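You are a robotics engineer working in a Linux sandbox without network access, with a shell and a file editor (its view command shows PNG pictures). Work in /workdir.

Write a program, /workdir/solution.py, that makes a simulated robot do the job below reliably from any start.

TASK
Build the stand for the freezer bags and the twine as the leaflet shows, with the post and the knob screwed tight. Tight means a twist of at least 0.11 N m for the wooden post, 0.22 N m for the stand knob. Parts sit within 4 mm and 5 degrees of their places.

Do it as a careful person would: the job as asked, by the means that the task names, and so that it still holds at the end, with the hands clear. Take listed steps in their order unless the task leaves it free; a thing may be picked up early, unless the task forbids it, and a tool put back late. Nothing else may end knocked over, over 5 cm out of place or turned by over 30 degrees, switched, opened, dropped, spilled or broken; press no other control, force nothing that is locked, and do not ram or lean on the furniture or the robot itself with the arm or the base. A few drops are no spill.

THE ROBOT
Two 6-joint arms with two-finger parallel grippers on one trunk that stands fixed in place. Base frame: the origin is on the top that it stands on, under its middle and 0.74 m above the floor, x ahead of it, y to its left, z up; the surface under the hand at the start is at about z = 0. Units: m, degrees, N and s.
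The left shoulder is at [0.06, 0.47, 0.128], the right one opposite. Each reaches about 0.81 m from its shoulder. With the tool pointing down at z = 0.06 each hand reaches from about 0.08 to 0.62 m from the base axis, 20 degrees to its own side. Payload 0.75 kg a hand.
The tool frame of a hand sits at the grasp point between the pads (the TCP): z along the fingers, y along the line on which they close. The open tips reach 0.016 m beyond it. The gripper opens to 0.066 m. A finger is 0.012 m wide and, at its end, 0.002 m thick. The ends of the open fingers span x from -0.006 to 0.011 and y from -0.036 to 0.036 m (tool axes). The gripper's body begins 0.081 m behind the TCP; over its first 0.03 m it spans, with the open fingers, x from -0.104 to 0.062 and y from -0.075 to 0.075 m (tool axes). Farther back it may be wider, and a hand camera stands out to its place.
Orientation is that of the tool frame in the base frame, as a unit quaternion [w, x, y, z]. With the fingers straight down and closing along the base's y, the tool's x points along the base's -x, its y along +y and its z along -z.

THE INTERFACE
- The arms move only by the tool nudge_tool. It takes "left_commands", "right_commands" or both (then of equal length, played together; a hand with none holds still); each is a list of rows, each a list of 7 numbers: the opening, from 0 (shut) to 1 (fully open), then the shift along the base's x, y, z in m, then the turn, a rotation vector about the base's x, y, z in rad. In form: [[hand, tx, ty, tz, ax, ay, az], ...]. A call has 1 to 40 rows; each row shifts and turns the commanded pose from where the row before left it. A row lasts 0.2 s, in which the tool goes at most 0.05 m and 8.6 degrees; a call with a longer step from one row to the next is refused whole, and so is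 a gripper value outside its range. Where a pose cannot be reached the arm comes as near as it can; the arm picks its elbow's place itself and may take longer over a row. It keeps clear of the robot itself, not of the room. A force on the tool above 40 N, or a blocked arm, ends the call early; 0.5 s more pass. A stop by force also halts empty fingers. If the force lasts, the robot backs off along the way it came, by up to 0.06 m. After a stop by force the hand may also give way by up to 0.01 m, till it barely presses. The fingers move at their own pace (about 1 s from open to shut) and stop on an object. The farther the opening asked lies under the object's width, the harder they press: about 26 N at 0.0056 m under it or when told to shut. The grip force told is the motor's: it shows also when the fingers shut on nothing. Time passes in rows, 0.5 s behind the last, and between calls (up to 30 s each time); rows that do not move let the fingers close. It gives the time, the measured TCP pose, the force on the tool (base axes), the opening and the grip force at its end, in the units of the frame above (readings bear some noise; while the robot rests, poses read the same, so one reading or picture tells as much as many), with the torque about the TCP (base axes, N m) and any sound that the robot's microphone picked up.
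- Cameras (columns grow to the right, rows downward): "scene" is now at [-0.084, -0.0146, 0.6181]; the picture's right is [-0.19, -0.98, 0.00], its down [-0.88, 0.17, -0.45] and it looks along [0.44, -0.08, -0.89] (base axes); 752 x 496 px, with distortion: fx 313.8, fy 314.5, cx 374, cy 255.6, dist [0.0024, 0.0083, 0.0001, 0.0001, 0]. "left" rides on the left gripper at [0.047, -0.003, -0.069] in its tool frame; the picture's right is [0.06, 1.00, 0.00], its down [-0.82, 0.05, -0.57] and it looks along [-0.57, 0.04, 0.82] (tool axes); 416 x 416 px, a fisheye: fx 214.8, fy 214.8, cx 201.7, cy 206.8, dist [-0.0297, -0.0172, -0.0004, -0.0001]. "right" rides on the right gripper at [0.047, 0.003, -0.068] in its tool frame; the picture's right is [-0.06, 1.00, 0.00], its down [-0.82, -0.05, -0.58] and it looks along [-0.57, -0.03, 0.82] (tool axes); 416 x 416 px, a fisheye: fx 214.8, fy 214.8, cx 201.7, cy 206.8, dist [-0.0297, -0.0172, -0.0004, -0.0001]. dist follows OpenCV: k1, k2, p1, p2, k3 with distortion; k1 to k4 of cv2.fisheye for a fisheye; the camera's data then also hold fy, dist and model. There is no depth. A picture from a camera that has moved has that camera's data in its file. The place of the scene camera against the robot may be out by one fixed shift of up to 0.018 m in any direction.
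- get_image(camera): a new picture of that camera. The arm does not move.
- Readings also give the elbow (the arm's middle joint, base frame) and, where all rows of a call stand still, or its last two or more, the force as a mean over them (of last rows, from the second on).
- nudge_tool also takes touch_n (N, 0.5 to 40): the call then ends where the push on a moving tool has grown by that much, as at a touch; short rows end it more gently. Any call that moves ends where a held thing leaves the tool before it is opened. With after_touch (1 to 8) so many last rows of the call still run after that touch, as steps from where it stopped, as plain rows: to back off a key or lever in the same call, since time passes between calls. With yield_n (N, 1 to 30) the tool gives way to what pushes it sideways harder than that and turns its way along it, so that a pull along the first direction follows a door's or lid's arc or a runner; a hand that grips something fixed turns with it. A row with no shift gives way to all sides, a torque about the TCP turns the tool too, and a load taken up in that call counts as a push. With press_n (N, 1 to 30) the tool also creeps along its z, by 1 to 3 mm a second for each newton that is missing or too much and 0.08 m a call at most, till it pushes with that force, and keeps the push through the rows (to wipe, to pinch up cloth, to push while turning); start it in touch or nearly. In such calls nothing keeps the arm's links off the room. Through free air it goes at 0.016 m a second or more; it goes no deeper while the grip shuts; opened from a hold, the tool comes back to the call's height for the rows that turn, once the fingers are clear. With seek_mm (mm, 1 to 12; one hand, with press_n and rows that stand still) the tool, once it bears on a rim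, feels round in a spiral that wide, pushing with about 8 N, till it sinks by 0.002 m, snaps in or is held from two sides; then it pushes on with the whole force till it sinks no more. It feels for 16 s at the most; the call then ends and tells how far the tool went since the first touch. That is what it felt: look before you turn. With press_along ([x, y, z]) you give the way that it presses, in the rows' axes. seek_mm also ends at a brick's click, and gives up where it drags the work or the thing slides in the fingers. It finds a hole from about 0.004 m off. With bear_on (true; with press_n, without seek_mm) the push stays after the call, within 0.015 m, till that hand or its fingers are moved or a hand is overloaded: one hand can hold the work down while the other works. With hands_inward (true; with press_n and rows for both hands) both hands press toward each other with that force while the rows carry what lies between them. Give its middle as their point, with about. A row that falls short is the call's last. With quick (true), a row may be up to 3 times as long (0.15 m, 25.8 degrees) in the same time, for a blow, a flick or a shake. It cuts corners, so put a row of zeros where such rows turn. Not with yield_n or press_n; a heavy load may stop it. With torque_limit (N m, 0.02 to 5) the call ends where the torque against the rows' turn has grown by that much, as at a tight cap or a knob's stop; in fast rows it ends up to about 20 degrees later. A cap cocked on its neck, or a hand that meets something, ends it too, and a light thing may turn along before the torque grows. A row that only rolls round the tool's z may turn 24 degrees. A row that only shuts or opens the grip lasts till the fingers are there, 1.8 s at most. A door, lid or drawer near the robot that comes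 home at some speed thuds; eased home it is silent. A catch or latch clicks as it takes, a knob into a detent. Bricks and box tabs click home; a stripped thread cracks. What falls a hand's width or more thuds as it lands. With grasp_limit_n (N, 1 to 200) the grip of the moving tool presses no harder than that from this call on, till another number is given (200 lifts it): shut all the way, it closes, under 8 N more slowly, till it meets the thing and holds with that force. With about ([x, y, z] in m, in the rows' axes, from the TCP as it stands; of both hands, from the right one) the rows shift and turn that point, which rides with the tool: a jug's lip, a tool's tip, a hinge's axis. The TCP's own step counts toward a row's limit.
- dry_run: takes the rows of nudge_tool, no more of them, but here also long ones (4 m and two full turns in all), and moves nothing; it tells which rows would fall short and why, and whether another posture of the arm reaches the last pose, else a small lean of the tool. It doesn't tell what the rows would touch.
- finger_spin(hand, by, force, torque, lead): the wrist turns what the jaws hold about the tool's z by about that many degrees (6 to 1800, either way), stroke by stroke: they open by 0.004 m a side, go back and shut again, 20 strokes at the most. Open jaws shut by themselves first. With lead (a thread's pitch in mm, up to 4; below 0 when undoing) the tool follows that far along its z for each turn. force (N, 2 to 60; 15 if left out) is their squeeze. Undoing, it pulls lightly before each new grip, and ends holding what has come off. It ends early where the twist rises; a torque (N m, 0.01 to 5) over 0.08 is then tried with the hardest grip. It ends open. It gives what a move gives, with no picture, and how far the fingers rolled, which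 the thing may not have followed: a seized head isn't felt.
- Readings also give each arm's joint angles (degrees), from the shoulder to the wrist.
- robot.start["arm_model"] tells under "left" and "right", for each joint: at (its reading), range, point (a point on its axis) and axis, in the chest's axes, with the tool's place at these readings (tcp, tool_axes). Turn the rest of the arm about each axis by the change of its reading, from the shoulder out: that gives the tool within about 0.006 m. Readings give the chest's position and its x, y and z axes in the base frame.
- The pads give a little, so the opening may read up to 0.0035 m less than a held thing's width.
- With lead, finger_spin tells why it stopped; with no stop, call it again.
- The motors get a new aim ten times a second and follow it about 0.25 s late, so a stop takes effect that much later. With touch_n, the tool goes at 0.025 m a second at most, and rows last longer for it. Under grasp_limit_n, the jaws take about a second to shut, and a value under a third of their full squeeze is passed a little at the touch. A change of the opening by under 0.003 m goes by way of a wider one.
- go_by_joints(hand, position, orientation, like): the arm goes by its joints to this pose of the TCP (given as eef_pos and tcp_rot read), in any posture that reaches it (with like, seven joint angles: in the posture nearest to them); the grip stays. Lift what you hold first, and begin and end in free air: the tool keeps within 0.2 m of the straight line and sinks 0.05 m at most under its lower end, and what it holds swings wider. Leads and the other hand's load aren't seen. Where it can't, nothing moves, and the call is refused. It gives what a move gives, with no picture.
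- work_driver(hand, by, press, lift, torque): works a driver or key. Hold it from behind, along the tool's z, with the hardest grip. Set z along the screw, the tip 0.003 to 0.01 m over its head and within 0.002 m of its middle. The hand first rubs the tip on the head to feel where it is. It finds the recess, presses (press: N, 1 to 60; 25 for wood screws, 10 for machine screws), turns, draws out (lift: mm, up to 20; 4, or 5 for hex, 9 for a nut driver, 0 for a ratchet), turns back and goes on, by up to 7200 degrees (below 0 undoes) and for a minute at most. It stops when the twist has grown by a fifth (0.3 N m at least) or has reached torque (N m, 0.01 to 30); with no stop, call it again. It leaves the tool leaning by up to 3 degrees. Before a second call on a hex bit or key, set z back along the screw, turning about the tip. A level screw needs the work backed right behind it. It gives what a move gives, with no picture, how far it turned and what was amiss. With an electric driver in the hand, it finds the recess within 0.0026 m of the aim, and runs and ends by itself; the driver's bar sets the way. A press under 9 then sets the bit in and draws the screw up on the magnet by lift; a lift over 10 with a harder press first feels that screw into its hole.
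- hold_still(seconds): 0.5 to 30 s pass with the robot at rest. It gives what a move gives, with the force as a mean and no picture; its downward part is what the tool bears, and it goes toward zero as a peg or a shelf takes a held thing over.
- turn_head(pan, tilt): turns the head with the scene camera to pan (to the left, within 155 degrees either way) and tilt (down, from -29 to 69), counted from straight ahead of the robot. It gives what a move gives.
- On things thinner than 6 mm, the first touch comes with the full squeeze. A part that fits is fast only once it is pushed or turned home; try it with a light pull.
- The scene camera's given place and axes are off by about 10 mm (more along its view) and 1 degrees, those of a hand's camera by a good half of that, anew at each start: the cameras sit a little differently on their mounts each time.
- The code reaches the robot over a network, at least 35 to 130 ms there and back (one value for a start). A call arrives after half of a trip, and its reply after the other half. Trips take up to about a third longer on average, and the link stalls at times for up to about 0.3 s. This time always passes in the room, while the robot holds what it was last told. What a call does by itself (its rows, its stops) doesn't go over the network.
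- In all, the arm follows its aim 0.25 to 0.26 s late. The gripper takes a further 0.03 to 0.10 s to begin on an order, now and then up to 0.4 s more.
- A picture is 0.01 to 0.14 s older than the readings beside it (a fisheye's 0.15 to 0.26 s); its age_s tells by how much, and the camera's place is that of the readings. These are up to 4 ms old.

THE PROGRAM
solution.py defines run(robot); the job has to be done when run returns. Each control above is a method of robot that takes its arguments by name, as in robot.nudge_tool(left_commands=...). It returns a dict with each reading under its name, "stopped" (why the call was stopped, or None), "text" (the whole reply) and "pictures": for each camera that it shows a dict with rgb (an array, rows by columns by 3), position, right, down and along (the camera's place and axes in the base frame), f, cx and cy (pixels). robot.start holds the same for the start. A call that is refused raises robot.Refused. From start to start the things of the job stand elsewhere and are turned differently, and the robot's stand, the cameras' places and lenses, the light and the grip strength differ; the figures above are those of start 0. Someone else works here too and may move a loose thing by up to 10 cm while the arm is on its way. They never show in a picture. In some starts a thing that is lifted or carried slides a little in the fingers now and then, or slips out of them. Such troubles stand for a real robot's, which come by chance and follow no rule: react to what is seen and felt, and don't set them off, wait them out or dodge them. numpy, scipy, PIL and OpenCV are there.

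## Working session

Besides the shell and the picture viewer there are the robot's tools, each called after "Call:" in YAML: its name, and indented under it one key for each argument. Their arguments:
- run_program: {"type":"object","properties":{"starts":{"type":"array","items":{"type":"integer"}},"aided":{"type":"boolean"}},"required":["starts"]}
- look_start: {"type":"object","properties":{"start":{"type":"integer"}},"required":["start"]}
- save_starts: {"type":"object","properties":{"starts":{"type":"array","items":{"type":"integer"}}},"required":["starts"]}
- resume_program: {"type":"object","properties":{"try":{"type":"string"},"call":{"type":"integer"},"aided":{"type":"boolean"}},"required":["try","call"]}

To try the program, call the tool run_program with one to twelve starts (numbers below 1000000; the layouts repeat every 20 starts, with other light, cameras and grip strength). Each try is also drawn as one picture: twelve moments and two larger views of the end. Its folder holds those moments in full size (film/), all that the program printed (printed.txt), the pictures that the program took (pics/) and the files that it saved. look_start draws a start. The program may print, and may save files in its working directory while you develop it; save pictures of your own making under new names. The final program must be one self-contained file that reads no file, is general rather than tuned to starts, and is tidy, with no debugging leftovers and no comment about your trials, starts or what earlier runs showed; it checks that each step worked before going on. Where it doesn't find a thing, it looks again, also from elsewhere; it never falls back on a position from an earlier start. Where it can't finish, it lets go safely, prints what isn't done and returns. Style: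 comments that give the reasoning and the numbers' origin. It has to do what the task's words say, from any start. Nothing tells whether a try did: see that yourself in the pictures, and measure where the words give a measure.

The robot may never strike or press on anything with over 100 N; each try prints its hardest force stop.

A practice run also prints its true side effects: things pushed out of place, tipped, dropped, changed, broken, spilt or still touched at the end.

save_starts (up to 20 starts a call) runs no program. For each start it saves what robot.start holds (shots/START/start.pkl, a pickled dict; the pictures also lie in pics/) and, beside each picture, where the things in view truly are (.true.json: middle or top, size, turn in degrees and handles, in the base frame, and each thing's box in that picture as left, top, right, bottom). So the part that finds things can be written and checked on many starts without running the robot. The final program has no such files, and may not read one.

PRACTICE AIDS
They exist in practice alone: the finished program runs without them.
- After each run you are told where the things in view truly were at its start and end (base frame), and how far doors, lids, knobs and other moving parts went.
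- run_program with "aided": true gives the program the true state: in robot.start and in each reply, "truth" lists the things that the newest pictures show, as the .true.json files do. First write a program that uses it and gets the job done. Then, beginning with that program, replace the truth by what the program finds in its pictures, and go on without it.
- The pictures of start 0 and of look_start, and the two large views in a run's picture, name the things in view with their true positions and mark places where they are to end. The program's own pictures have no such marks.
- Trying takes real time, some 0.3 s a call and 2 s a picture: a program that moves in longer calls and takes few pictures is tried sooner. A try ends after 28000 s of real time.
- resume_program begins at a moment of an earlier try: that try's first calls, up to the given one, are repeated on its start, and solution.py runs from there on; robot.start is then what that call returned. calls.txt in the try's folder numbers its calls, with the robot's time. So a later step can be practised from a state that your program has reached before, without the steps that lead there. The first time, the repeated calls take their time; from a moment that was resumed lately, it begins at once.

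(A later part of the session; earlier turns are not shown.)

View /workdir/v/a.png

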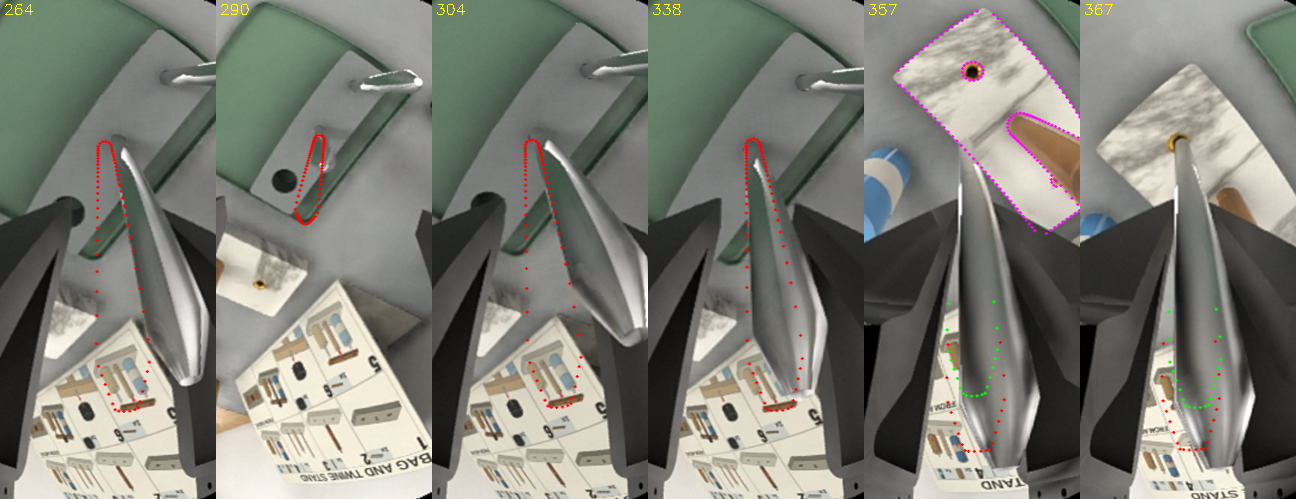

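```bash
cd /workdir && wc -l src/* && cat build.sh && cat dev.py
```

```text
  133 src/10_geometry.py
  243 src/20_camera.py
  201 src/30_shapes.py
   66 src/35_hand.py
  206 src/40_find.py
  270 src/50_robot.py
  110 src/60_plan.py
  320 src/70_skills.py
  163 src/80_job.py
 1712 total
#!/bin/sh
cd /workdir; cat src/*.py > k.py
if [ "$1" = dev ]; then shift; cat k.py dev.py "$@" > solution.py; else cp k.py solution.py; fi
python3 -c "import ast;ast.parse(open('solution.py').read())"

# ======== dev hooks (print only; the program itself never uses the truth)
import sys, pickle, time, traceback
np.set_printoptions(precision=3,suppress=True,linewidth=200)
LOG=[]; TRUTH=[[]]; NC=[0]; FITS=[]
NAMES={'marble base':'marble base','post':'wooden post','bag roll':'freezer bag roll','twine spool':'twine spool','yoke':'wooden yoke','knob':'stand knob','post tray':'post tray','refill tray':'refill tray','leaflet':'bag stand leaflet','rod':'pointed rod'}
def mm(v): return '('+' '.join(f'{x:.1f}' for x in np.ravel(v)*1e3)+')'
def dg(v): return '<'+' '.join(f'{x:.1f}' for x in np.ravel(v)/DEG)+'>'
def P(*a): print(f'[{NC[0]}]',*a)
_call=Link.call
def _c(self,control,**kw):
    NC[0]+=1; r=_call(self,control,**kw)
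    if r.get('truth'): TRUTH[0]=r['truth']
    if r.get('stopped'): P('  stopped:',r['stopped'][:150])
    for k in r:
        if not k.startswith(('left_','right_','chest','head p')) and k not in('t','stopped','text','truth','pictures','taken','stops so far') and not k.startswith('stopped') and 'joints allow' not in k: P('  KEY',k,':',str(r[k])[:150])
    if control=='get_image':
        LOG.append(dict(cam=kw['camera'],tag=f'c{NC[0]}',pic=r['pictures'][kw['camera']],r={k:v for k,v in self.reading.items() if k not in('pictures','text','truth')},truth=r.get('truth'),fits=[]))
    return r
Link.call=_c
def truth(item,T):
    h=item.shape.height/2 if hasattr(item.shape,'height') else .02
    c=apply(T,Z*h); ts=sorted([t for t in TRUTH[0] if t['name']==NAMES[item.name]],key=lambda t:norm(c-t['centre']))
    return (ts[0] if ts else None),c
def terr(item,T):
    if T is None: return 'None'
    t,c=truth(item,T)
    return f"err{mm(c-t['centre'])} tilt{t['tilt']} z{t['foot_top_z'][0]}" if t else ''
_search=search
def search(view,shape,guess,cov,screens=(),pivot=None):
    f=_search(view,shape,guess,cov,screens,pivot); FITS.append(f)
    if LOG:
        o=placed(f.pose,shape.outline(apply(inv(f.pose),view.eye)))
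        LOG[-1]['fits'].append(dict(px=view.project(o[:,0]),shape=[k for k,v in globals().items() if v is shape],guess=guess.copy(),cov=cov,pivot=pivot,view=view.pose.copy(),pose=f.pose,blind=view.blind>0,support=f.support))
    return f
def sup(n=1): return '/'.join(f'{f.support:.2f}:{f.count:.0f}' for f in FITS[-n:])
def wrap(cls,name,after=None,before=None):
    f=getattr(cls,name)
    def g(s,*a,**k):
        b=before(s,*a,**k) if before else None
        try: r=f(s,*a,**k)
        except Trouble:
            if after and cls is Worker: P('  FAILED',name,sup(2))
            raise
        if after: after(s,r,b,*a,**k)
        return r
    setattr(cls,name,g)
wrap(Bearings,'sight',lambda s,r,b,c,v,*a,**k:P(' sight',getattr(c,'side','head'),r,sup(),'moved',mm((s.stand.foot-b)[:2]),terr(s.stand,s.stand.pose),'trim',mm(c.trim[:3,3]),dg(rotvec(c.trim[:3,:3]))),lambda s,*a,**k:s.stand.foot.copy())
wrap(Worker,'spot',lambda s,r,b,v,p,*a,**k:P(' spot',p.name,sup(),'moved',mm(apply(p.pose,Z*p.shape.height/2)-apply(b,Z*p.shape.height/2)),dg(p.pose[:2,2]),terr(p,p.pose)),lambda s,v,p,*a,**k:p.pose)
wrap(Worker,'see_load',lambda s,r,b,v:P(' load',sup(2),'w',s.arm.width,'slid',mm(gap(b,s.arm.grip,0*Z)[:3]),dg(gap(b,s.arm.grip,0*Z)[3:]),terr(s.arm.load,s.arm.tool@s.arm.grip)),lambda s,v:s.arm.grip)
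TR=[]; LAGS=[]
def _nd(s,r,b,step,pivot):
    d=gap(b,s.tool,pivot); TR.append(f"{abs(step[2])*1e3:.0f}/{d[2]*np.sign(step[2]+1e-9)*1e3:.0f}/{norm(step[:2]/(.7 if step[2] else .8)-d[:2])*1e3:.1f}")
    LAGS.append(dict(n=NC[0],side=s.side,q=s.angles,cmd=joints(s.side,s.command),step=step,did=d,F=s.link.reading[s.side+'_force'],load=s.load and s.load.name))
wrap(Arm,'creep',_nd,lambda s,*a,**k:s.tool)
def _lw(s,r,b,*a):
    if TR and (s.load or not r): P('  glide',r,' '.join(TR[-10:]),'F',s.link.reading[s.side+'_force'][2])
wrap(Arm,'glide',_lw,lambda *a,**k:TR.clear())
wrap(Worker,'see_foot',lambda s,r,b,v:P(' foot',dg(gap(b,s.arm.grip,0*Z)[3:]),terr(s.arm.load,s.arm.tool@s.arm.grip)),lambda s,v:s.arm.grip)
HELD={}
def _pl(s,r,b,c):
    if not s.load or not TRUTH[0]: HELD.pop(s.side,None); return
    t,_=truth(s.load,s.tool@s.grip)
    if not t: return
    c=apply(inv(s.frames(s.angles)[-1]),t['centre']); o=HELD.get(s.side); HELD[s.side]=c,t['tilt']
    if o is not None and (norm(c-o[0])>.006 or abs(c-o[0])[2]>.003): P(' SLIDE',s.load.name,mm(c-o[0]),'tilt',o[1],t['tilt'],'w',s.width,'rows',len(c))
wrap(Arm,'play',lambda s,r,b,c:_pl(s,r,b,c))
wrap(Planner,'route',lambda s,r,b,t:P('  route',s.arm.side,len(r),f'{time.process_time()-b:.1f}s',(r[-1]/DEG).round()),lambda *a:time.process_time())
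wrap(Worker,'inspect',lambda s,r,b,p:P(' inspect',p.name,mm(r)))
wrap(Worker,'turn',lambda s,r,b,*a:P(' turn',r,mm(s.arm.tool[:3,3]-s.world.stand.foot),'F',s.arm.link.reading[s.arm.side+'_force']))
def _roll(s,r,b,a,*x,**k):
    if abs(a-b)<20*DEG: P('  tq',round(s.twist,3),'lag',dg(joints(s.side,s.command)[5]-s.angles[5]),dg(s.angles[5]),[t['yaw'] for t in TRUTH[0] if t['name'] in('wooden post','stand knob','marble base')])
wrap(Arm,'roll_to',_roll,lambda s,*a,**k:s.angles[5])
wrap(Finder,'find',lambda s,r,b:r[0]<.6 and P('  find',s.item.name,round(r[0],2),terr(s.item,r[1]),f'{time.process_time()-b:.1f}s'),lambda s:time.process_time())
wrap(Job,'survey',lambda s,r,b,w=None:P('survey',' '.join(f"{i.name.split()[-1][:4]}:"+('None' if i.pose is None else (lambda t,c:f"{norm((c-t['centre'])[:2])*1e3:.0f}" if t else mm(c[:2]))(*truth(i,i.pose))) for i in s.world.items if i.name!='leaflet')))
def _step(s,step,*a):
    P('==',step.__name__,*[p.name for p in a],'t',s.link.reading['t'])
wrap(Job,'attempt',None,_step)
_run=run
class Tee:
    def __init__(s,so): s.f=open('out.txt','w',buffering=1); s.so=so; s.b=''
    def write(s,t):
        s.f.write(t); s.b+=t
        if s.b.endswith('\n'):
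            if not s.b.startswith('['): s.so.write(f'[{NC[0]}] '+s.b[:160].rstrip()+'\n')
            s.b=''
    def flush(s): pass
def run(robot):
    so=sys.stdout; sys.stdout=Tee(so)
    try:
        TRUTH[0]=robot.start.get('truth') or []; _run(robot)
    except Exception: traceback.print_exc(file=sys.stdout.f); print('CRASH')
    finally: pickle.dump(LOG,open('log.pkl','wb')); pickle.dump(LAGS,open('lags.pkl','wb')); sys.stdout=so
```

```bash
cd /workdir && cat src/10_geometry.py src/20_camera.py
```

```text
import cv2
import numpy as np
from numpy.linalg import inv
from scipy.sparse.csgraph import dijkstra
from scipy.spatial.transform import Rotation

# ---------------------------------------------------------------- geometry
# Poses are 4 x 4 matrices in the robot's base frame; lengths are in m, angles in rad.

X, Y, Z = np.eye(3)
FLAT = np.array([1.0, 1.0, 0.0])
DEG = np.pi / 180


def first(entry):
    return entry[0]


def norm(v):
    return np.linalg.norm(v, axis=-1)


def unit(v):
    v = np.asarray(v, float)
    return v / np.maximum(norm(v), 1e-12)[..., None]


def rot(vector):
    return cv2.Rodrigues(np.asarray(vector, float))[0]


def rotvec(matrix):
    return Rotation.from_matrix(matrix).as_rotvec()


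def swing(a, b):
    """The shortest rotation vector that takes the direction a to b."""
    axis = np.cross(a, b)
    return unit(axis) * np.arctan2(norm(axis), np.dot(a, b))


def heading(v):
    return np.arctan2(v[..., 1], v[..., 0])


def pose(position=(0, 0, 0), axes=np.eye(3)):
    """One pose, or a stack of them."""
    T = np.zeros(np.broadcast_shapes(np.shape(position)[:-1], np.shape(axes)[:-2]) + (4, 4))
    T[..., :3, :3], T[..., :3, 3], T[..., 3, 3] = axes, position, 1
    return T


def spin(axis, angles):
    """Poses that turn about an axis through the origin."""
    K, angles = np.cross(np.eye(3), axis), np.asarray(angles)[..., None, None]
    return pose(axes=np.eye(3) + np.sin(angles) * K + (1 - np.cos(angles)) * (K @ K))


def apply(T, points):
    """Points carried by a pose; by a stack of poses, one set of points for each."""
    origin = T[..., None, :3, 3] if T.ndim > 2 else T[:3, 3]
    return np.asarray(points, float) @ np.swapaxes(T[..., :3, :3], -1, -2) + origin


def shifted(T, shift):
    return pose(T[..., :3, 3] + shift, T[..., :3, :3])


def turned(T, vector, pivot):
    R = rot(vector)
    return pose(pivot - R @ pivot, R) @ T


def moved(T, step, pivot):
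    """T turned by step[3:] about the pivot and then shifted by step[:3]."""
    return shifted(turned(T, step[3:], pivot), step[:3])


def gap(A, B, pivot):
    """The step for moved() that takes the pose A to B."""
    D = B @ inv(A)
    return np.r_[apply(D, pivot) - pivot, rotvec(D[:3, :3])]


def grid(*axes):
    return np.stack(np.meshgrid(*axes, indexing="ij"), -1).reshape(-1, len(axes))


# ---------------------------------------------------------------- kinematics
# Link lengths and ranges as robot.start["arm_model"] gives them. The six joints are waist,
# shoulder, elbow, forearm roll, wrist pitch and wrist roll, all counted as on the right arm.

SHOULDERS = {"left": np.array([0.06, 0.47, 0.128]), "right": np.array([0.06, -0.47, 0.128])}
UPPER_ARM, CRANK = np.hypot(0.3, 0.0596), np.arctan2(0.0596, 0.3)
FOREARM, HAND = 0.3, 0.1997
# The working ranges also stay clear of the stretched elbow and of the straight wrist, where
# small moves of the tool would call for large ones of the joints.
JOINT_LOW = np.array([-170, -70, 36, -150, 15, -165]) * DEG
JOINT_HIGH = np.array([170, 66, 160, 150, 120, 165]) * DEG
JOINT_AXES = np.array([Z, Y, Y, Z, Y, Z])
DOWN = np.diag([-1.0, 1.0, -1.0])


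def chain(side, q):
    """The frames of the six joints, each turned by its own angle."""
    waist, shoulder, elbow, twist, pitch, roll = np.moveaxis(q, -1, 0)
    frames = [pose(SHOULDERS[side]) @ spin(Z, waist)]
    for link in (spin(Y, shoulder + CRANK), pose(Z * UPPER_ARM) @ spin(Y, elbow - CRANK),
                 pose(Z * FOREARM) @ spin(Z, twist), spin(Y, pitch), spin(Z, roll) @ pose(Z * HAND)):
        frames.append(frames[-1] @ link)
    return frames


def forward(side, q):
    return chain(side, q)[-1]


def joints(side, T):
    """Joint angles for tool poses, elbow up. Out of reach gives the stretched arm."""
    w = T[..., :3, 3] - HAND * T[..., :3, 2] - SHOULDERS[side]
    bend = np.arccos(np.clip((norm(w) ** 2 - UPPER_ARM**2 - FOREARM**2) / (2 * UPPER_ARM * FOREARM), -1, 1))
    lift = np.arctan2(FOREARM * np.sin(bend), UPPER_ARM + FOREARM * np.cos(bend))
    waist, shoulder, elbow = heading(w), np.arctan2(norm(w[..., :2]), w[..., 2]) - lift - CRANK, bend + CRANK
    M = spin(Y, -shoulder - elbow) @ spin(Z, -waist) @ T
    return np.stack([waist, shoulder, elbow, heading(M[..., 2]), np.arccos(np.clip(M[..., 2, 2], -1, 1)),
                     np.arctan2(M[..., 2, 1], -M[..., 2, 0])], -1)


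def aimed(bearing, lean, roll):
    """Tool axes: fingers down, leaned so that they point toward the bearing, then rolled."""
    return rot(Z * bearing) @ rot(-Y * lean) @ DOWN @ rot(Z * roll)


# ---------------------------------------------------------------- pictures


def sample(image, pixels):
    """The image's values at pixel positions of any array shape."""
    flat = np.asarray(pixels, np.float32).reshape(-1, 2)
    count = len(flat)
    padded = np.pad(flat, ((0, -count % 256 if count else 256), (0, 0))).reshape(-1, 256, 2)
    values = cv2.remap(image, padded, None, cv2.INTER_CUBIC, borderMode=cv2.BORDER_REPLICATE)
    return values.reshape(-1, *image.shape[2:])[:count].reshape(pixels.shape[:-1] + image.shape[2:])


class View:
    """A picture with its lens and the camera's pose (axes: right, down, along)."""

    def __init__(self, picture):
        self.rgb = cv2.GaussianBlur(picture["rgb"].astype(np.float32), (0, 0), 0.6)
        axes = np.array([picture["right"], picture["down"], picture["along"]], float).T
        self.pose = pose(picture["position"], rot(rotvec(axes)))
        self.focal = np.array([picture["f"], picture["fy"]])
        self.centre = np.array([picture["cx"], picture["cy"]])
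        self.dist = np.array(picture["dist"], float)
        self.fisheye = picture["model"] == "fisheye"
        # Pixels that show nothing of the room: the border, a fisheye's black corners (its
        # image circle has a radius of 230 px) and, set by the arm, the fingers.
        self.blind = np.ones(self.rgb.shape[:2], np.float32)
        self.blind[3:-3, 3:-3] = 0
        if self.fisheye:
            self.blind[norm(self.pixels() - self.centre) > 222] = 1
        self.softened = {}

    def soft(self, blur):
        """The logarithm of the blurred picture, in which a contrast is the same in any light."""
        if blur not in self.softened:
            self.softened[blur] = np.log(cv2.GaussianBlur(self.rgb, (0, 0), blur / 2) + 6)
        return self.softened[blur]

    def likeness(self, colour):
        """For each pixel, how well (0 to 1) it suits a colour.

        A colour is a range each of lightness, redness and blueness. All three are counted from
        the grey table's, which takes out the lamp's and the camera's cast."""
        table = self.project(grid(np.arange(0, 0.5, 0.02), np.arange(-0.45, 0.45, 0.02), [0]))
        table = np.vstack([table[self.shows(table)], self.centre])
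        red, green, blue = cv2.split(self.soft(1) - np.median(sample(self.soft(1), table), 0))
        likeness = 1
        for value, (low, high), fade in zip(((red + green + blue) / 3, red - green, blue - green),
                                            colour, (0.25, 0.07, 0.08)):
            likeness = likeness * np.clip(1 - np.maximum(low - value, value - high) / fade, 0, 1)
        return likeness.astype(np.float32)

    @property
    def eye(self):
        return self.pose[:3, 3]

    def pixels(self):
        return np.moveaxis(np.indices(self.blind.shape)[::-1], 0, -1).astype(float)

    def project(self, points):
        x, y, z = np.moveaxis((np.asarray(points, float) - self.eye) @ self.pose[:3, :3], -1, 0)
        k = self.dist
        if self.fisheye:
            r = np.hypot(x, y) + 1e-12
            angle = np.minimum(np.arctan2(r, z), 1.5)
            scale = angle * np.polyval([*k[::-1], 1], angle**2) / r
            u, v = x * scale, y * scale
        else:
            z = np.maximum(z, 0.3 * np.hypot(x, y))
            a, b = x / z, y / z
            r2 = a * a + b * b
            scale = np.polyval([k[4], k[1], k[0], 1], r2)
            u = a * scale + 2 * k[2] * a * b + k[3] * (r2 + 2 * a * a)
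            v = b * scale + 2 * k[3] * a * b + k[2] * (r2 + 2 * b * b)
        return np.stack([u, v], -1) * self.focal + self.centre

    def rays(self, pixels):
        d = (np.asarray(pixels, float) - self.centre) / self.focal
        if self.fisheye:
            angle = r = norm(d)[..., None]
            for _ in range(8):
                angle = np.minimum(r / np.polyval([*self.dist[::-1], 1], angle**2), 1.5)
            local = np.concatenate([unit(d) * np.sin(angle), np.cos(angle)], -1)
        else:
            d = cv2.undistortPoints(d.reshape(-1, 1, 2), np.eye(3), self.dist).reshape(d.shape)
            local = unit(np.concatenate([d, np.ones_like(d[..., :1])], -1))
        return local @ self.pose[:3, :3].T

    def shows(self, pixels):
        return sample(self.blind, pixels) < 0.5

    def cover(self, balls):
        """Marks spheres (x, y, z, radius) that stand before the camera as blind."""
        for ball in balls[(balls[:, :3] - self.eye) @ self.pose[:3, 2] > 2 * balls[:, 3]]:
            skin = self.project(ball[:3] + ball[3] * unit(grid(*[[-1, 0, 1]] * 3)))
            cv2.fillConvexPoly(self.blind, cv2.convexHull(skin.astype(np.int32)), 1)

    def trace(self, outline):
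        """An outline in the picture: its pixels and the unit normals that point outward."""
        points, along, outward = np.moveaxis(outline, -2, 0)[:3]
        pixels = self.project(points)
        normals = unit(self.project(points + 1e-4 * along) - pixels)[..., ::-1] * [-1, 1]
        side = np.sum((self.project(points + 1e-4 * outward) - pixels) * normals, -1)
        return pixels, normals * np.where(side < 0, -1, 1)[..., None]

    def edges(self, pixels, normals, contrast, reach):
        """The likeliest edge within reach (px) along each normal: its offset and a weight.

        contrast is the direction in RGB in which the inside differs from the outside, or
        zero where any change of colour counts."""
        steps = np.arange(-reach - 1, reach + 1.1, 0.5)
        line = pixels[:, None] + steps[:, None] * normals[:, None]
        beside = normals[:, None, ::-1] * [-1, 1]
        profile = sum(sample(self.rgb, line + k * beside) for k in (-1, 0, 1)) / 3
        change = profile[:, :-2] - profile[:, 2:]
        slope = np.where(contrast.any(1)[:, None],
                         np.maximum(np.sum(change * contrast[:, None], -1), 0), norm(change))
        before, here, after = slope[:, :-2], slope[:, 1:-1], slope[:, 2:]
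        steps = steps[2:-2]
        merit = ((here > before) & (here >= after)) * np.sqrt(here) * np.exp(-(steps / reach) ** 2 / 2)
        best = np.arange(len(pixels)), merit.argmax(1)
        bend = np.maximum(2 * here[best] - before[best] - after[best], 1e-6)
        offsets = steps[best[1]] + np.clip((after[best] - before[best]) / bend / 4, -0.25, 0.25)
        # Grain makes slopes of 2 to 3 grey levels a pixel; from 8 on an edge counts fully.
        weights = np.clip((here[best] - 2.5) / 5.5, 0, 1) * (merit[best] > 0)
        return offsets, weights * self.shows(pixels + offsets[:, None] * normals)


# An outline is an array (n, 4, 3): for each of its samples the point, the direction along the
# edge, a direction out of the thing, and the expected contrast (see View.edges).

ANY, LIGHTER, DARKER, LESS_BLUE = np.zeros(3), unit([1, 1, 1]), unit([-1, -1, -1]), -Z


def line(a, b, count, outward, contrast=ANY):
    a, b = np.asarray(a, float), np.asarray(b, float)
    points = a + (b - a) * (np.arange(count)[:, None] + 0.5) / count
    return np.stack(np.broadcast_arrays(points, unit(b - a), outward, contrast), 1)


def arc(centre, radius, count, middle=0.0, half=np.pi, contrast=ANY):
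    angles = middle + half * ((2 * np.arange(count) + 1) / count - 1)
    outward = np.stack([np.cos(angles), np.sin(angles), 0 * angles], 1)
    return np.stack(np.broadcast_arrays(centre + radius * outward, np.cross(Z, outward), outward, contrast), 1)


def placed(T, outline):
    """An outline taken from a thing's own frame to the pose T, or to each of a stack."""
    result = np.broadcast_to(outline, T.shape[:-2] + outline.shape).copy()
    result[..., :3, :] = outline[:, :3] @ np.swapaxes(T[..., None, :3, :3], -1, -2)
    result[..., 0, :] += T[..., None, :3, 3]
    return result


def in_sight(eye, points, screens):
    """Which points none of the screening things hides, or nearly hides, from the eye."""
    shares = np.linspace(0.05, 0.99, 70)[:, None]
    rays = eye + (points - eye) * shares[..., None]
    slack = np.minimum(0.01 * shares, 0.25 * (1 - shares)) * norm(points - eye)
    seen = np.ones(len(points), bool)
    for thing in screens:
        seen &= (thing.distance(rays) > slack).all(0)
    return seen


def doubt(shifts, turns, axes=np.eye(3)):
    """The covariance of a step (see moved), from its spreads along and about the given axes."""
    frame = np.kron(np.eye(2), axes)
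    return frame @ np.diag(np.r_[np.ones(3) * shifts, np.ones(3) * turns] ** 2 + 1e-12) @ frame.T


class Fit:
    """The pose at which a shape's outline lies on the picture's edges.

    covariance says how far the guess may be off, as a step about the pivot. support is the
    share of the visible outline that met an edge, count the number of such samples, and
    information the inverse covariance of what the picture alone says."""

    def __init__(self, view, shape, guess, covariance, pivot=None, screens=(), reach=5, step=np.zeros(6)):
        pivot = guess[:3, 3] if pivot is None else pivot
        self.prior, self.step, self.pose = inv(covariance), step.copy(), moved(guess, step, pivot)
        swell = 0
        for index, reach in enumerate(np.r_[np.geomspace(reach, 2, 4), 2]):
            if index % 3 == 0:
                whole = shape.outline(apply(inv(self.pose), view.eye))
                own = whole[in_sight(view.eye, apply(self.pose, whole[:, 0]), screens)]
            outline = placed(self.pose, own)
            points = outline[:, 0]
            pixels, normals = view.trace(outline)
            visible = view.shows(pixels)
            offsets, weights = view.edges(pixels, normals, outline[:, 3], reach)
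            weights = weights * visible
            slopes = np.stack([np.sum((view.project(points + 1e-5 * axis) - pixels) * normals, 1) / 1e-5
                               for axis in (X, Y, Z)], 1)
            slopes = np.hstack([slopes, np.cross(points - pivot - self.step[:3], slopes)])
            for _ in range(4):
                misses = offsets - np.sum((view.project(apply(self.pose, own[:, 0])) - pixels) * normals, 1)
                # Single edges are good to 0.2 px, but neighbours err together: count 0.6 px.
                trust = weights / (1 + (3 * (misses - swell) / reach) ** 2) ** 2 / 0.6**2
                # Glare and blur swell or shrink the whole outline by about 0.7 px, which must
                # not be taken for nearness.
                shares = trust / (trust.sum() + 1 / 0.7**2)
                swell, pull = shares @ misses, (slopes - shares @ slopes).T * trust
                self.information = pull @ slopes
                self.step += np.linalg.solve(self.information + self.prior, pull @ misses - self.prior @ self.step)
                self.pose = moved(guess, self.step, pivot)
        self.count = np.sum(weights * (np.abs(misses - np.clip(swell, -0.7, 0.7)) < 1))
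        # A scrap of outline proves little, so at least 40 % of the whole counts as visible.
        self.support = self.count / max(visible.sum(), 0.4 * len(whole), 1)

    def merit(self):
        """The support, less what it took to get there from the guess."""
        return self.support - 0.004 * self.step @ self.prior @ self.step


def edge_merit(view, outlines, blur):
    """How well outlines (..., n, 4, 3) lie on edges when a few pixels (blur) don't matter."""
    image = view.soft(blur)
    pixels, normals = view.trace(outlines)
    change = sample(image, pixels - blur * normals) - sample(image, pixels + blur * normals)
    contrast = outlines[..., 3, :]
    step = np.where(contrast.any(-1), np.sum(change * contrast, -1), norm(change))
    # Capped, so that the whole outline counts for more than a few hard edges.
    return np.mean(np.clip(step / 0.5, -0.5, 1) * view.shows(pixels), -1)


def search(view, shape, guess, covariance, screens=(), pivot=None):
    """A Fit whose guess may be many pixels off: it starts from the best of a cloud of poses."""
    pivot = guess[:3, 3] if pivot is None else pivot
    outline = placed(guess, shape.outline(apply(inv(guess), view.eye)))
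    outline = outline[in_sight(view.eye, outline[:, 0], screens)]
    outline = placed(pose(-pivot), outline[::1 + len(outline) // 70])
    random, root = np.random.default_rng(0), np.linalg.cholesky(covariance)
    cloud = np.zeros((1, 6))
    for scatter, count, blur in ((1.2, 1500, 5), (0.35, 40, 3), (0.12, 30, 2)) if len(outline) else ():
        cloud = np.vstack([cloud, (cloud + scatter * random.normal(size=(count, *cloud.shape))).reshape(-1, 6)])
        steps = cloud @ root.T
        poses = pose(pivot + steps[:, :3], Rotation.from_rotvec(steps[:, 3:]).as_matrix())
        merit = edge_merit(view, placed(poses, outline), blur) - 0.002 * norm(cloud) ** 2
        cloud = cloud[np.argsort(-merit)[:15]]
    fits = [Fit(view, shape, guess, covariance, pivot, screens, 5, step) for step in (np.zeros(6), root @ cloud[0])]
    return max(fits, key=Fit.merit)
```

```bash
cd /workdir && cat src/30_shapes.py src/35_hand.py
```

```text
# ---------------------------------------------------------------- shapes
# A shape's frame sits in the middle of its underside, z up. Each gives the distance of points
# to it, and its outline as seen from an eye.


def solid(*beyond):
    """The distance to a solid, from how far a point lies beyond each pair of its faces."""
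    return np.sqrt(sum(np.maximum(b, 0) ** 2 for b in beyond)) + np.minimum(np.max(beyond, 0), 0)


class Round:
    """A turned part, given by the corners (radius, height; in mm) of its profile from the foot up.

    It may have a bore (its radius), and stripes (heights at which its side changes colour)."""

    def __init__(self, *corners, bore=0, stripes=(), contrast=ANY):
        self.corners = np.array(corners) / 1000
        self.radius, self.height = self.corners.max(0)
        self.width = 2 * self.radius
        self.body = self.corners[self.corners[:, 0] > 0.35 * self.radius, 1].max()  # its height without a stud
        self.bore, self.stripes, self.contrast = bore / 1000, np.array(stripes) / 1000, contrast

    def distance(self, p):
        r, z = np.hypot(p[..., 0], p[..., 1]), p[..., 2]
        return np.min([solid(r - radius, np.abs(z - height / 2) - height / 2)
                       for radius, height in ((self.radius, self.body), self.corners[-1])], 0)

    def outline(self, eye):
        radii, heights = self.corners.T
        # Each face of the profile shows within an angle to either side of the eye's bearing.
        outward, upward = np.diff(np.r_[0, radii, 0]), np.r_[0, np.diff(heights), 0]
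        beside = np.r_[0, radii] + outward * (eye[2] - np.r_[heights[0], heights]) / (upward + 1e-9)
        shown = np.arccos(np.clip(beside / (norm(eye[:2]) + 1e-9), -1, 1))
        slopes = np.arctan2(upward, outward)
        pieces = [arc(Z * self.height, self.bore, 14 * (self.bore > 0 and eye[2] > self.height), contrast=DARKER)]
        for sign in (-1, 1):
            # The outline runs along a face where that turns away, and from face to face along a rim.
            for k, (radius, height) in enumerate(self.corners):
                half, side = abs(shown[k + 1] - shown[k]) / 2, rot(Z * sign * shown[k])[:, 0]
                if 0.3 < shown[k] < np.pi - 0.3:
                    ends = side * radii[k - 1] + Z * heights[k - 1], side * radius + Z * height
                    pieces.append(line(*ends, int(np.sqrt(upward[k] / 0.0003)), side, self.contrast))
                if slopes[k + 1] > slopes[k]:
                    count, middle = round(half * (3 + radius / 0.003)), sign * (shown[k] + shown[k + 1]) / 2
                    pieces.append(arc(Z * height, radius, count, middle, half, self.contrast))
        for height in self.stripes:
            half = 0.8 * np.arccos(self.radius / max(norm(eye[:2]), self.radius))
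            pieces.append(arc(Z * height, self.radius, int(8 * half), 0, half))
        return placed(spin(Z, heading(eye)), np.concatenate(pieces))

    def balls(self):
        """Spheres (x, y, z, radius) that fill it: a row along its axis, or rings if it is stout."""
        size = min(self.radius, 0.008)
        ring = arc(0 * Z, self.radius - size, 8 if self.radius > size else 1)[:, 0]
        heights = np.linspace(size, self.height - size, int(self.height / 0.012) + 1)
        return np.array([[x, y, z, size] for z in heights for x, y, _ in ring])


class Slab:
    """A flat block, long along its x, with holes (x, radius) on its middle line."""

    def __init__(self, length, width, height, holes=(), hole_contrast=DARKER):
        self.length, self.width, self.height = length, width, height
        self.holes, self.hole_contrast = holes, hole_contrast

    def distance(self, p):
        return solid(np.abs(p[..., 0]) - self.length / 2, np.abs(p[..., 1]) - self.width / 2,
                     np.abs(p[..., 2] - self.height / 2) - self.height / 2)

    def sides(self):
        """For each side: its outward direction, its foot's middle and half its straight span."""
        half = np.array([self.length, self.width, 0]) / 2
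        return [(side, side * half, along * (0.95 * half - 0.003))
                for side, along in ((X, Y), (-X, Y), (Y, X), (-Y, X))]

    def outline(self, eye):
        pieces = [arc(X * x + Z * self.height, radius, 16, contrast=self.hole_contrast)
                  for x, radius in self.holes]
        for side, foot, span in self.sides():
            top = foot + Z * self.height
            # A side face that shows as a sliver (0.3 to 4 px) blurs its two edges into one.
            face = norm(np.cross(unit(np.cross(foot - eye, span)), unit(np.cross(top - eye, span))))
            face *= np.sign((eye - foot) @ side)
            for middle in [top] if face < 0.0015 else [top, foot] if face > 0.018 else []:
                pieces.append(line(middle - span, middle + span, int(norm(span) / 0.0027), side))
        return np.concatenate(pieces)

    def balls(self):
        size = self.height / 2
        return grid(np.linspace(-1, 1, 15) * (self.length / 2 - size),
                    np.linspace(-1, 1, 3) * (self.width / 2 - size), [size], [size])


class Tray(Slab):
    """A floor with a low rim, of which only the upper edge shows well."""

    FLOOR = 0.004

    def distance(self, p):
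        beyond = np.maximum(np.abs(p[..., 0]) - self.length / 2, np.abs(p[..., 1]) - self.width / 2)
        return np.minimum(solid(beyond, p[..., 2] - self.FLOOR),
                          solid(np.abs(beyond + 0.003) - 0.003, p[..., 2] - self.height))

    def outline(self, eye):
        return np.concatenate([line(foot + Z * self.height - span, foot + Z * self.height + span, 24, side)
                               for side, foot, span in self.sides()])


class Balls:
    """Spheres, as rows of x, y, z and radius."""

    def __init__(self, rows):
        self.rows = np.array(rows, float)

    def distance(self, p):
        centres = self.rows[:, :3]
        squares = norm(p)[..., None] ** 2 - 2 * p @ centres.T + norm(centres) ** 2
        return np.min(np.sqrt(np.abs(squares)) - self.rows[:, 3], -1)


class Thing:
    """A shape at a pose."""

    def __init__(self, shape, T):
        self.shape, self.pose = shape, T

    @property
    def foot(self):
        return self.pose[:3, 3]

    def distance(self, points):
        return self.shape.distance(apply(inv(self.pose), points))


class Upper:
    """The outline of a shape above a height."""

    def __init__(self, shape, height):
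        self.shape, self.height = shape, height

    def outline(self, eye):
        whole = self.shape.outline(eye)
        return whole[whole[:, 0, 2] > self.height]


class Group:
    """Things fixed to each other. The first ones give the outline; the others only take up room."""

    def __init__(self, outlined, others=()):
        self.outlined, self.others = list(outlined), list(others)

    def distance(self, p):
        return np.min([member.distance(p) for member in self.outlined + self.others], 0)

    def outline(self, eye):
        pieces = []
        for member in self.outlined:
            outline = placed(member.pose, member.shape.outline(apply(inv(member.pose), eye)))
            rest = [other for other in self.outlined + self.others if other is not member]
            pieces.append(outline[in_sight(eye, outline[:, 0], rest)])
        return np.concatenate(pieces)


# ---------------------------------------------------------------- the kit
# Sizes are measured in close pictures. Colours are ranges for View.likeness.

SOCKET_X, SOCKET_FLOOR, BASE_TOP = 0.064, 0.006, 0.026
MARBLE = Slab(0.216, 0.104, 0.024, [(-SOCKET_X, 0.0086), (SOCKET_X, 0.0086)], LESS_BLUE)
YOKE = Slab(0.168, 0.036, 0.010, [(-SOCKET_X, 0.006), (0, 0.005), (SOCKET_X, 0.006)])
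STUD = Round((4, 0), (4, 40))
POST = Round((12, 0), (12, 140), (4, 140), (4, 162))
ROD = Round((5, 0), (5, 167), (2, 177))
# A rod is a mirror. Seen along its length it melts into the ground, and only its point shows surely.
ROD_POINT = Upper(ROD, 0.15)
ROLL = Round((21.5, 1), (23.3, 3.5), (23.3, 126.5), (21.5, 129), (10, 130), bore=8.7, stripes=(46, 79))
SPOOL = Round((21, 2.5), (25, 6), (25, 94), (21, 97.5), (10, 100), bore=9)
KNOB = Round((17.7, 0), (17.7, 24), contrast=DARKER)

# The rack is part of its tray; the post and the two rods stand in it at these places.
RACK_PLACES = np.array([[0.056, 0.04, Tray.FLOOR], [-0.004, 0.04, Tray.FLOOR], [-0.058, 0.04, Tray.FLOOR]])
POST_TRAY = Group([Thing(Tray(0.2, 0.19, 0.01), pose()), Thing(Slab(0.178, 0.044, 0.03), pose([0, 0.04, Tray.FLOOR]))])
# The refill tray has two pegs, and two bars that bear the yoke.
BAR_TOP = 0.016
REFILL_TRAY = Group([Thing(Tray(0.21, 0.19, 0.01), pose())],
                    [Thing(Round((6, 0), (6, 20)), pose([x, 0.04, 0])) for x in (-0.05, 0.05)]
                    + [Thing(Slab(0.01, 0.05, BAR_TOP), pose([x, -0.05, 0])) for x in (-0.035, 0.035)])
# An A3 board that leans back by 28 degrees, and the prop behind it. Its frame is at its lower edge.
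BOARD = spin(X, 62 * DEG) @ pose([0, 0.1485, -Tray.FLOOR])
LEAFLET = Group([Thing(Tray(0.42, 0.297, Tray.FLOOR), BOARD)], [Thing(Slab(0.42, 0.08, 0.2), pose(Y * 0.155))])

WHITE = (0.15, 2), (-0.08, 0.08), (-0.1, 0.08)
GREY = (-0.7, 0.3), (-0.08, 0.08), (-0.06, 0.1)
BLACK = (-3, -0.45), (-0.11, 0.08), (-0.06, 0.12)
STEEL = (-2, 2), (-0.2, 0.2), (-0.2, 0.2)
WOOD = (-0.9, 0.3), (0.24, 0.5), (-0.7, -0.25)
TWINE = (-0.7, 0.35), (0.1, 0.23), (-0.5, -0.2)
BEIGE = (-0.3, 0.6), (0.04, 0.17), (-0.33, -0.14)
BLUE = (-0.7, 0.7), (-0.8, -0.22), (0.1, 0.6)
GREEN = (-0.9, 0.2), (-0.5, -0.15), (-0.3, -0.06)


# ---------------------------------------------------------------- the hand

FULL_OPENING, FINGERTIP = 0.066, 0.016
# Spheres (x, y, z, radius; tool frame) that cover one finger, with y counted from its pad ...
FINGER_BALLS = np.array([(3, 1, 12, 4), (-1, 3, 3, 5), (5, 3, 3, 5), (-4, 6, -7, 7), (7, 6, -7, 7),
                         (-7, 10, -20, 9), (9, 10, -20, 9), (-11, 15, -35, 12), (11, 15, -35, 12),
                         (-13, 18, -52, 15), (13, 18, -52, 15), (-9, 18, -72, 15), (9, 18, -72, 15)]) / 1000
# ... and the rest of the hand: the fingers' rail, the camera, the body, its motor and the wrist.
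HAND_BALLS = np.array([*grid([-9, 9], range(-63, 64, 21), [-94], [16]), (51, 0, -87, 12), (32, 0, -90, 8),
                       (-15, 0, -115, 34), (-62, 0, -128, 22), (-97, -12, -120, 24), (-97, 12, -120, 24),
                       (0, 0, -160, 42), (0, 0, -200, 40)]) / 1000
LINK_BALLS = grid([0], [0], np.linspace(0, 0.27, 7), [0.042])

# The cameras' nominal places in the tool frame, from the robot's description.
MOUNTS = {"left": pose([0.0471, -0.0028, -0.068], rot([-0.4899, -0.4618, 1.4603])),
          "right": pose([0.047, 0.0028, -0.0677], rot([-0.4691, -0.498, 1.575]))}


class Fingers:
    """Both fingers at an opening, in the tool frame."""

    # Straight edges of one finger, triangulated from hand-camera pictures: both ends in mm
    # (y from the pad), the number of samples, and the side on which the room shows.
    EDGES = [((6.1, 0.1, 16.1), (-0.5, 0.0, 16.0), 4, Z),
             ((-2.89, 0.28, 13.25), (-23.41, 5.93, -44.77), 24, -X),
             ((17.55, 22.82, -31.84), (8.73, 2.97, 12.77), 20, Z),
             ((8.81, 5.85, -38.9), (9.42, 7.95, -45.5), 6, -X),
             ((13.77, 6.95, -47.69), (18.67, 7.56, -52.94), 8, -Z),
             ((17.58, 7.82, -55.82), (8.04, 7.62, -55.91), 8, Z),
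             ((-18.51, 7.49, -57.55), (-19.04, 7.71, -61.97), 4, -X)]
    # Corners of a hull round that finger, in the same frame.
    HULL = [(8, -0.5, 17), (-2, -0.5, 17), (8, 3, 17), (-28, 6, -57), (-20, 6, -80),
            (27, 6, -52), (27, 6, -80), (24, 34, -47), (24, 34, -80)]

    def __init__(self, width):
        self.width = width

    def both(self, millimetres):
        points = np.array(millimetres) / 1000 + Y * self.width / 2
        return points, points * [1, -1, 1]

    def outline(self, eye=None):
        return np.concatenate([line(*ends, count, outward, DARKER)
                               for a, b, count, outward in self.EDGES for ends in self.both([a, b])])

    def hide(self, view, tool):
        """Marks the fingers as blind in their camera's view."""
        for corners in self.both(self.HULL):
            between = corners[:, None, None] + (corners - corners[:, None])[:, :, None] * np.linspace(0, 1, 5)[:, None]
            hull = cv2.convexHull(view.project(apply(tool, between.reshape(-1, 3))).astype(np.int32))
            cv2.fillConvexPoly(view.blind, hull, 1)
            cv2.polylines(view.blind, [hull], True, 1, 5)


def find_mount(view, side, width):
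    """Where the camera truly sits on the tool (up to 13 mm off), from the open fingers."""
    view.pose = MOUNTS[side]
    fingers = Fingers(width)
    shifts = grid(*[np.arange(-0.016, 0.0161, 0.002)] * 3)
    outlines = np.repeat(fingers.outline()[None, ::2], len(shifts), 0)
    outlines[:, :, 0] += shifts[:, None]
    guess = pose(shifts[edge_merit(view, outlines, 4).argmax()])
    fit = Fit(view, fingers, guess, doubt(0.005, 0.6 * DEG), pivot=view.eye, reach=10)
    return fit.support, inv(fit.pose) @ MOUNTS[side]
```

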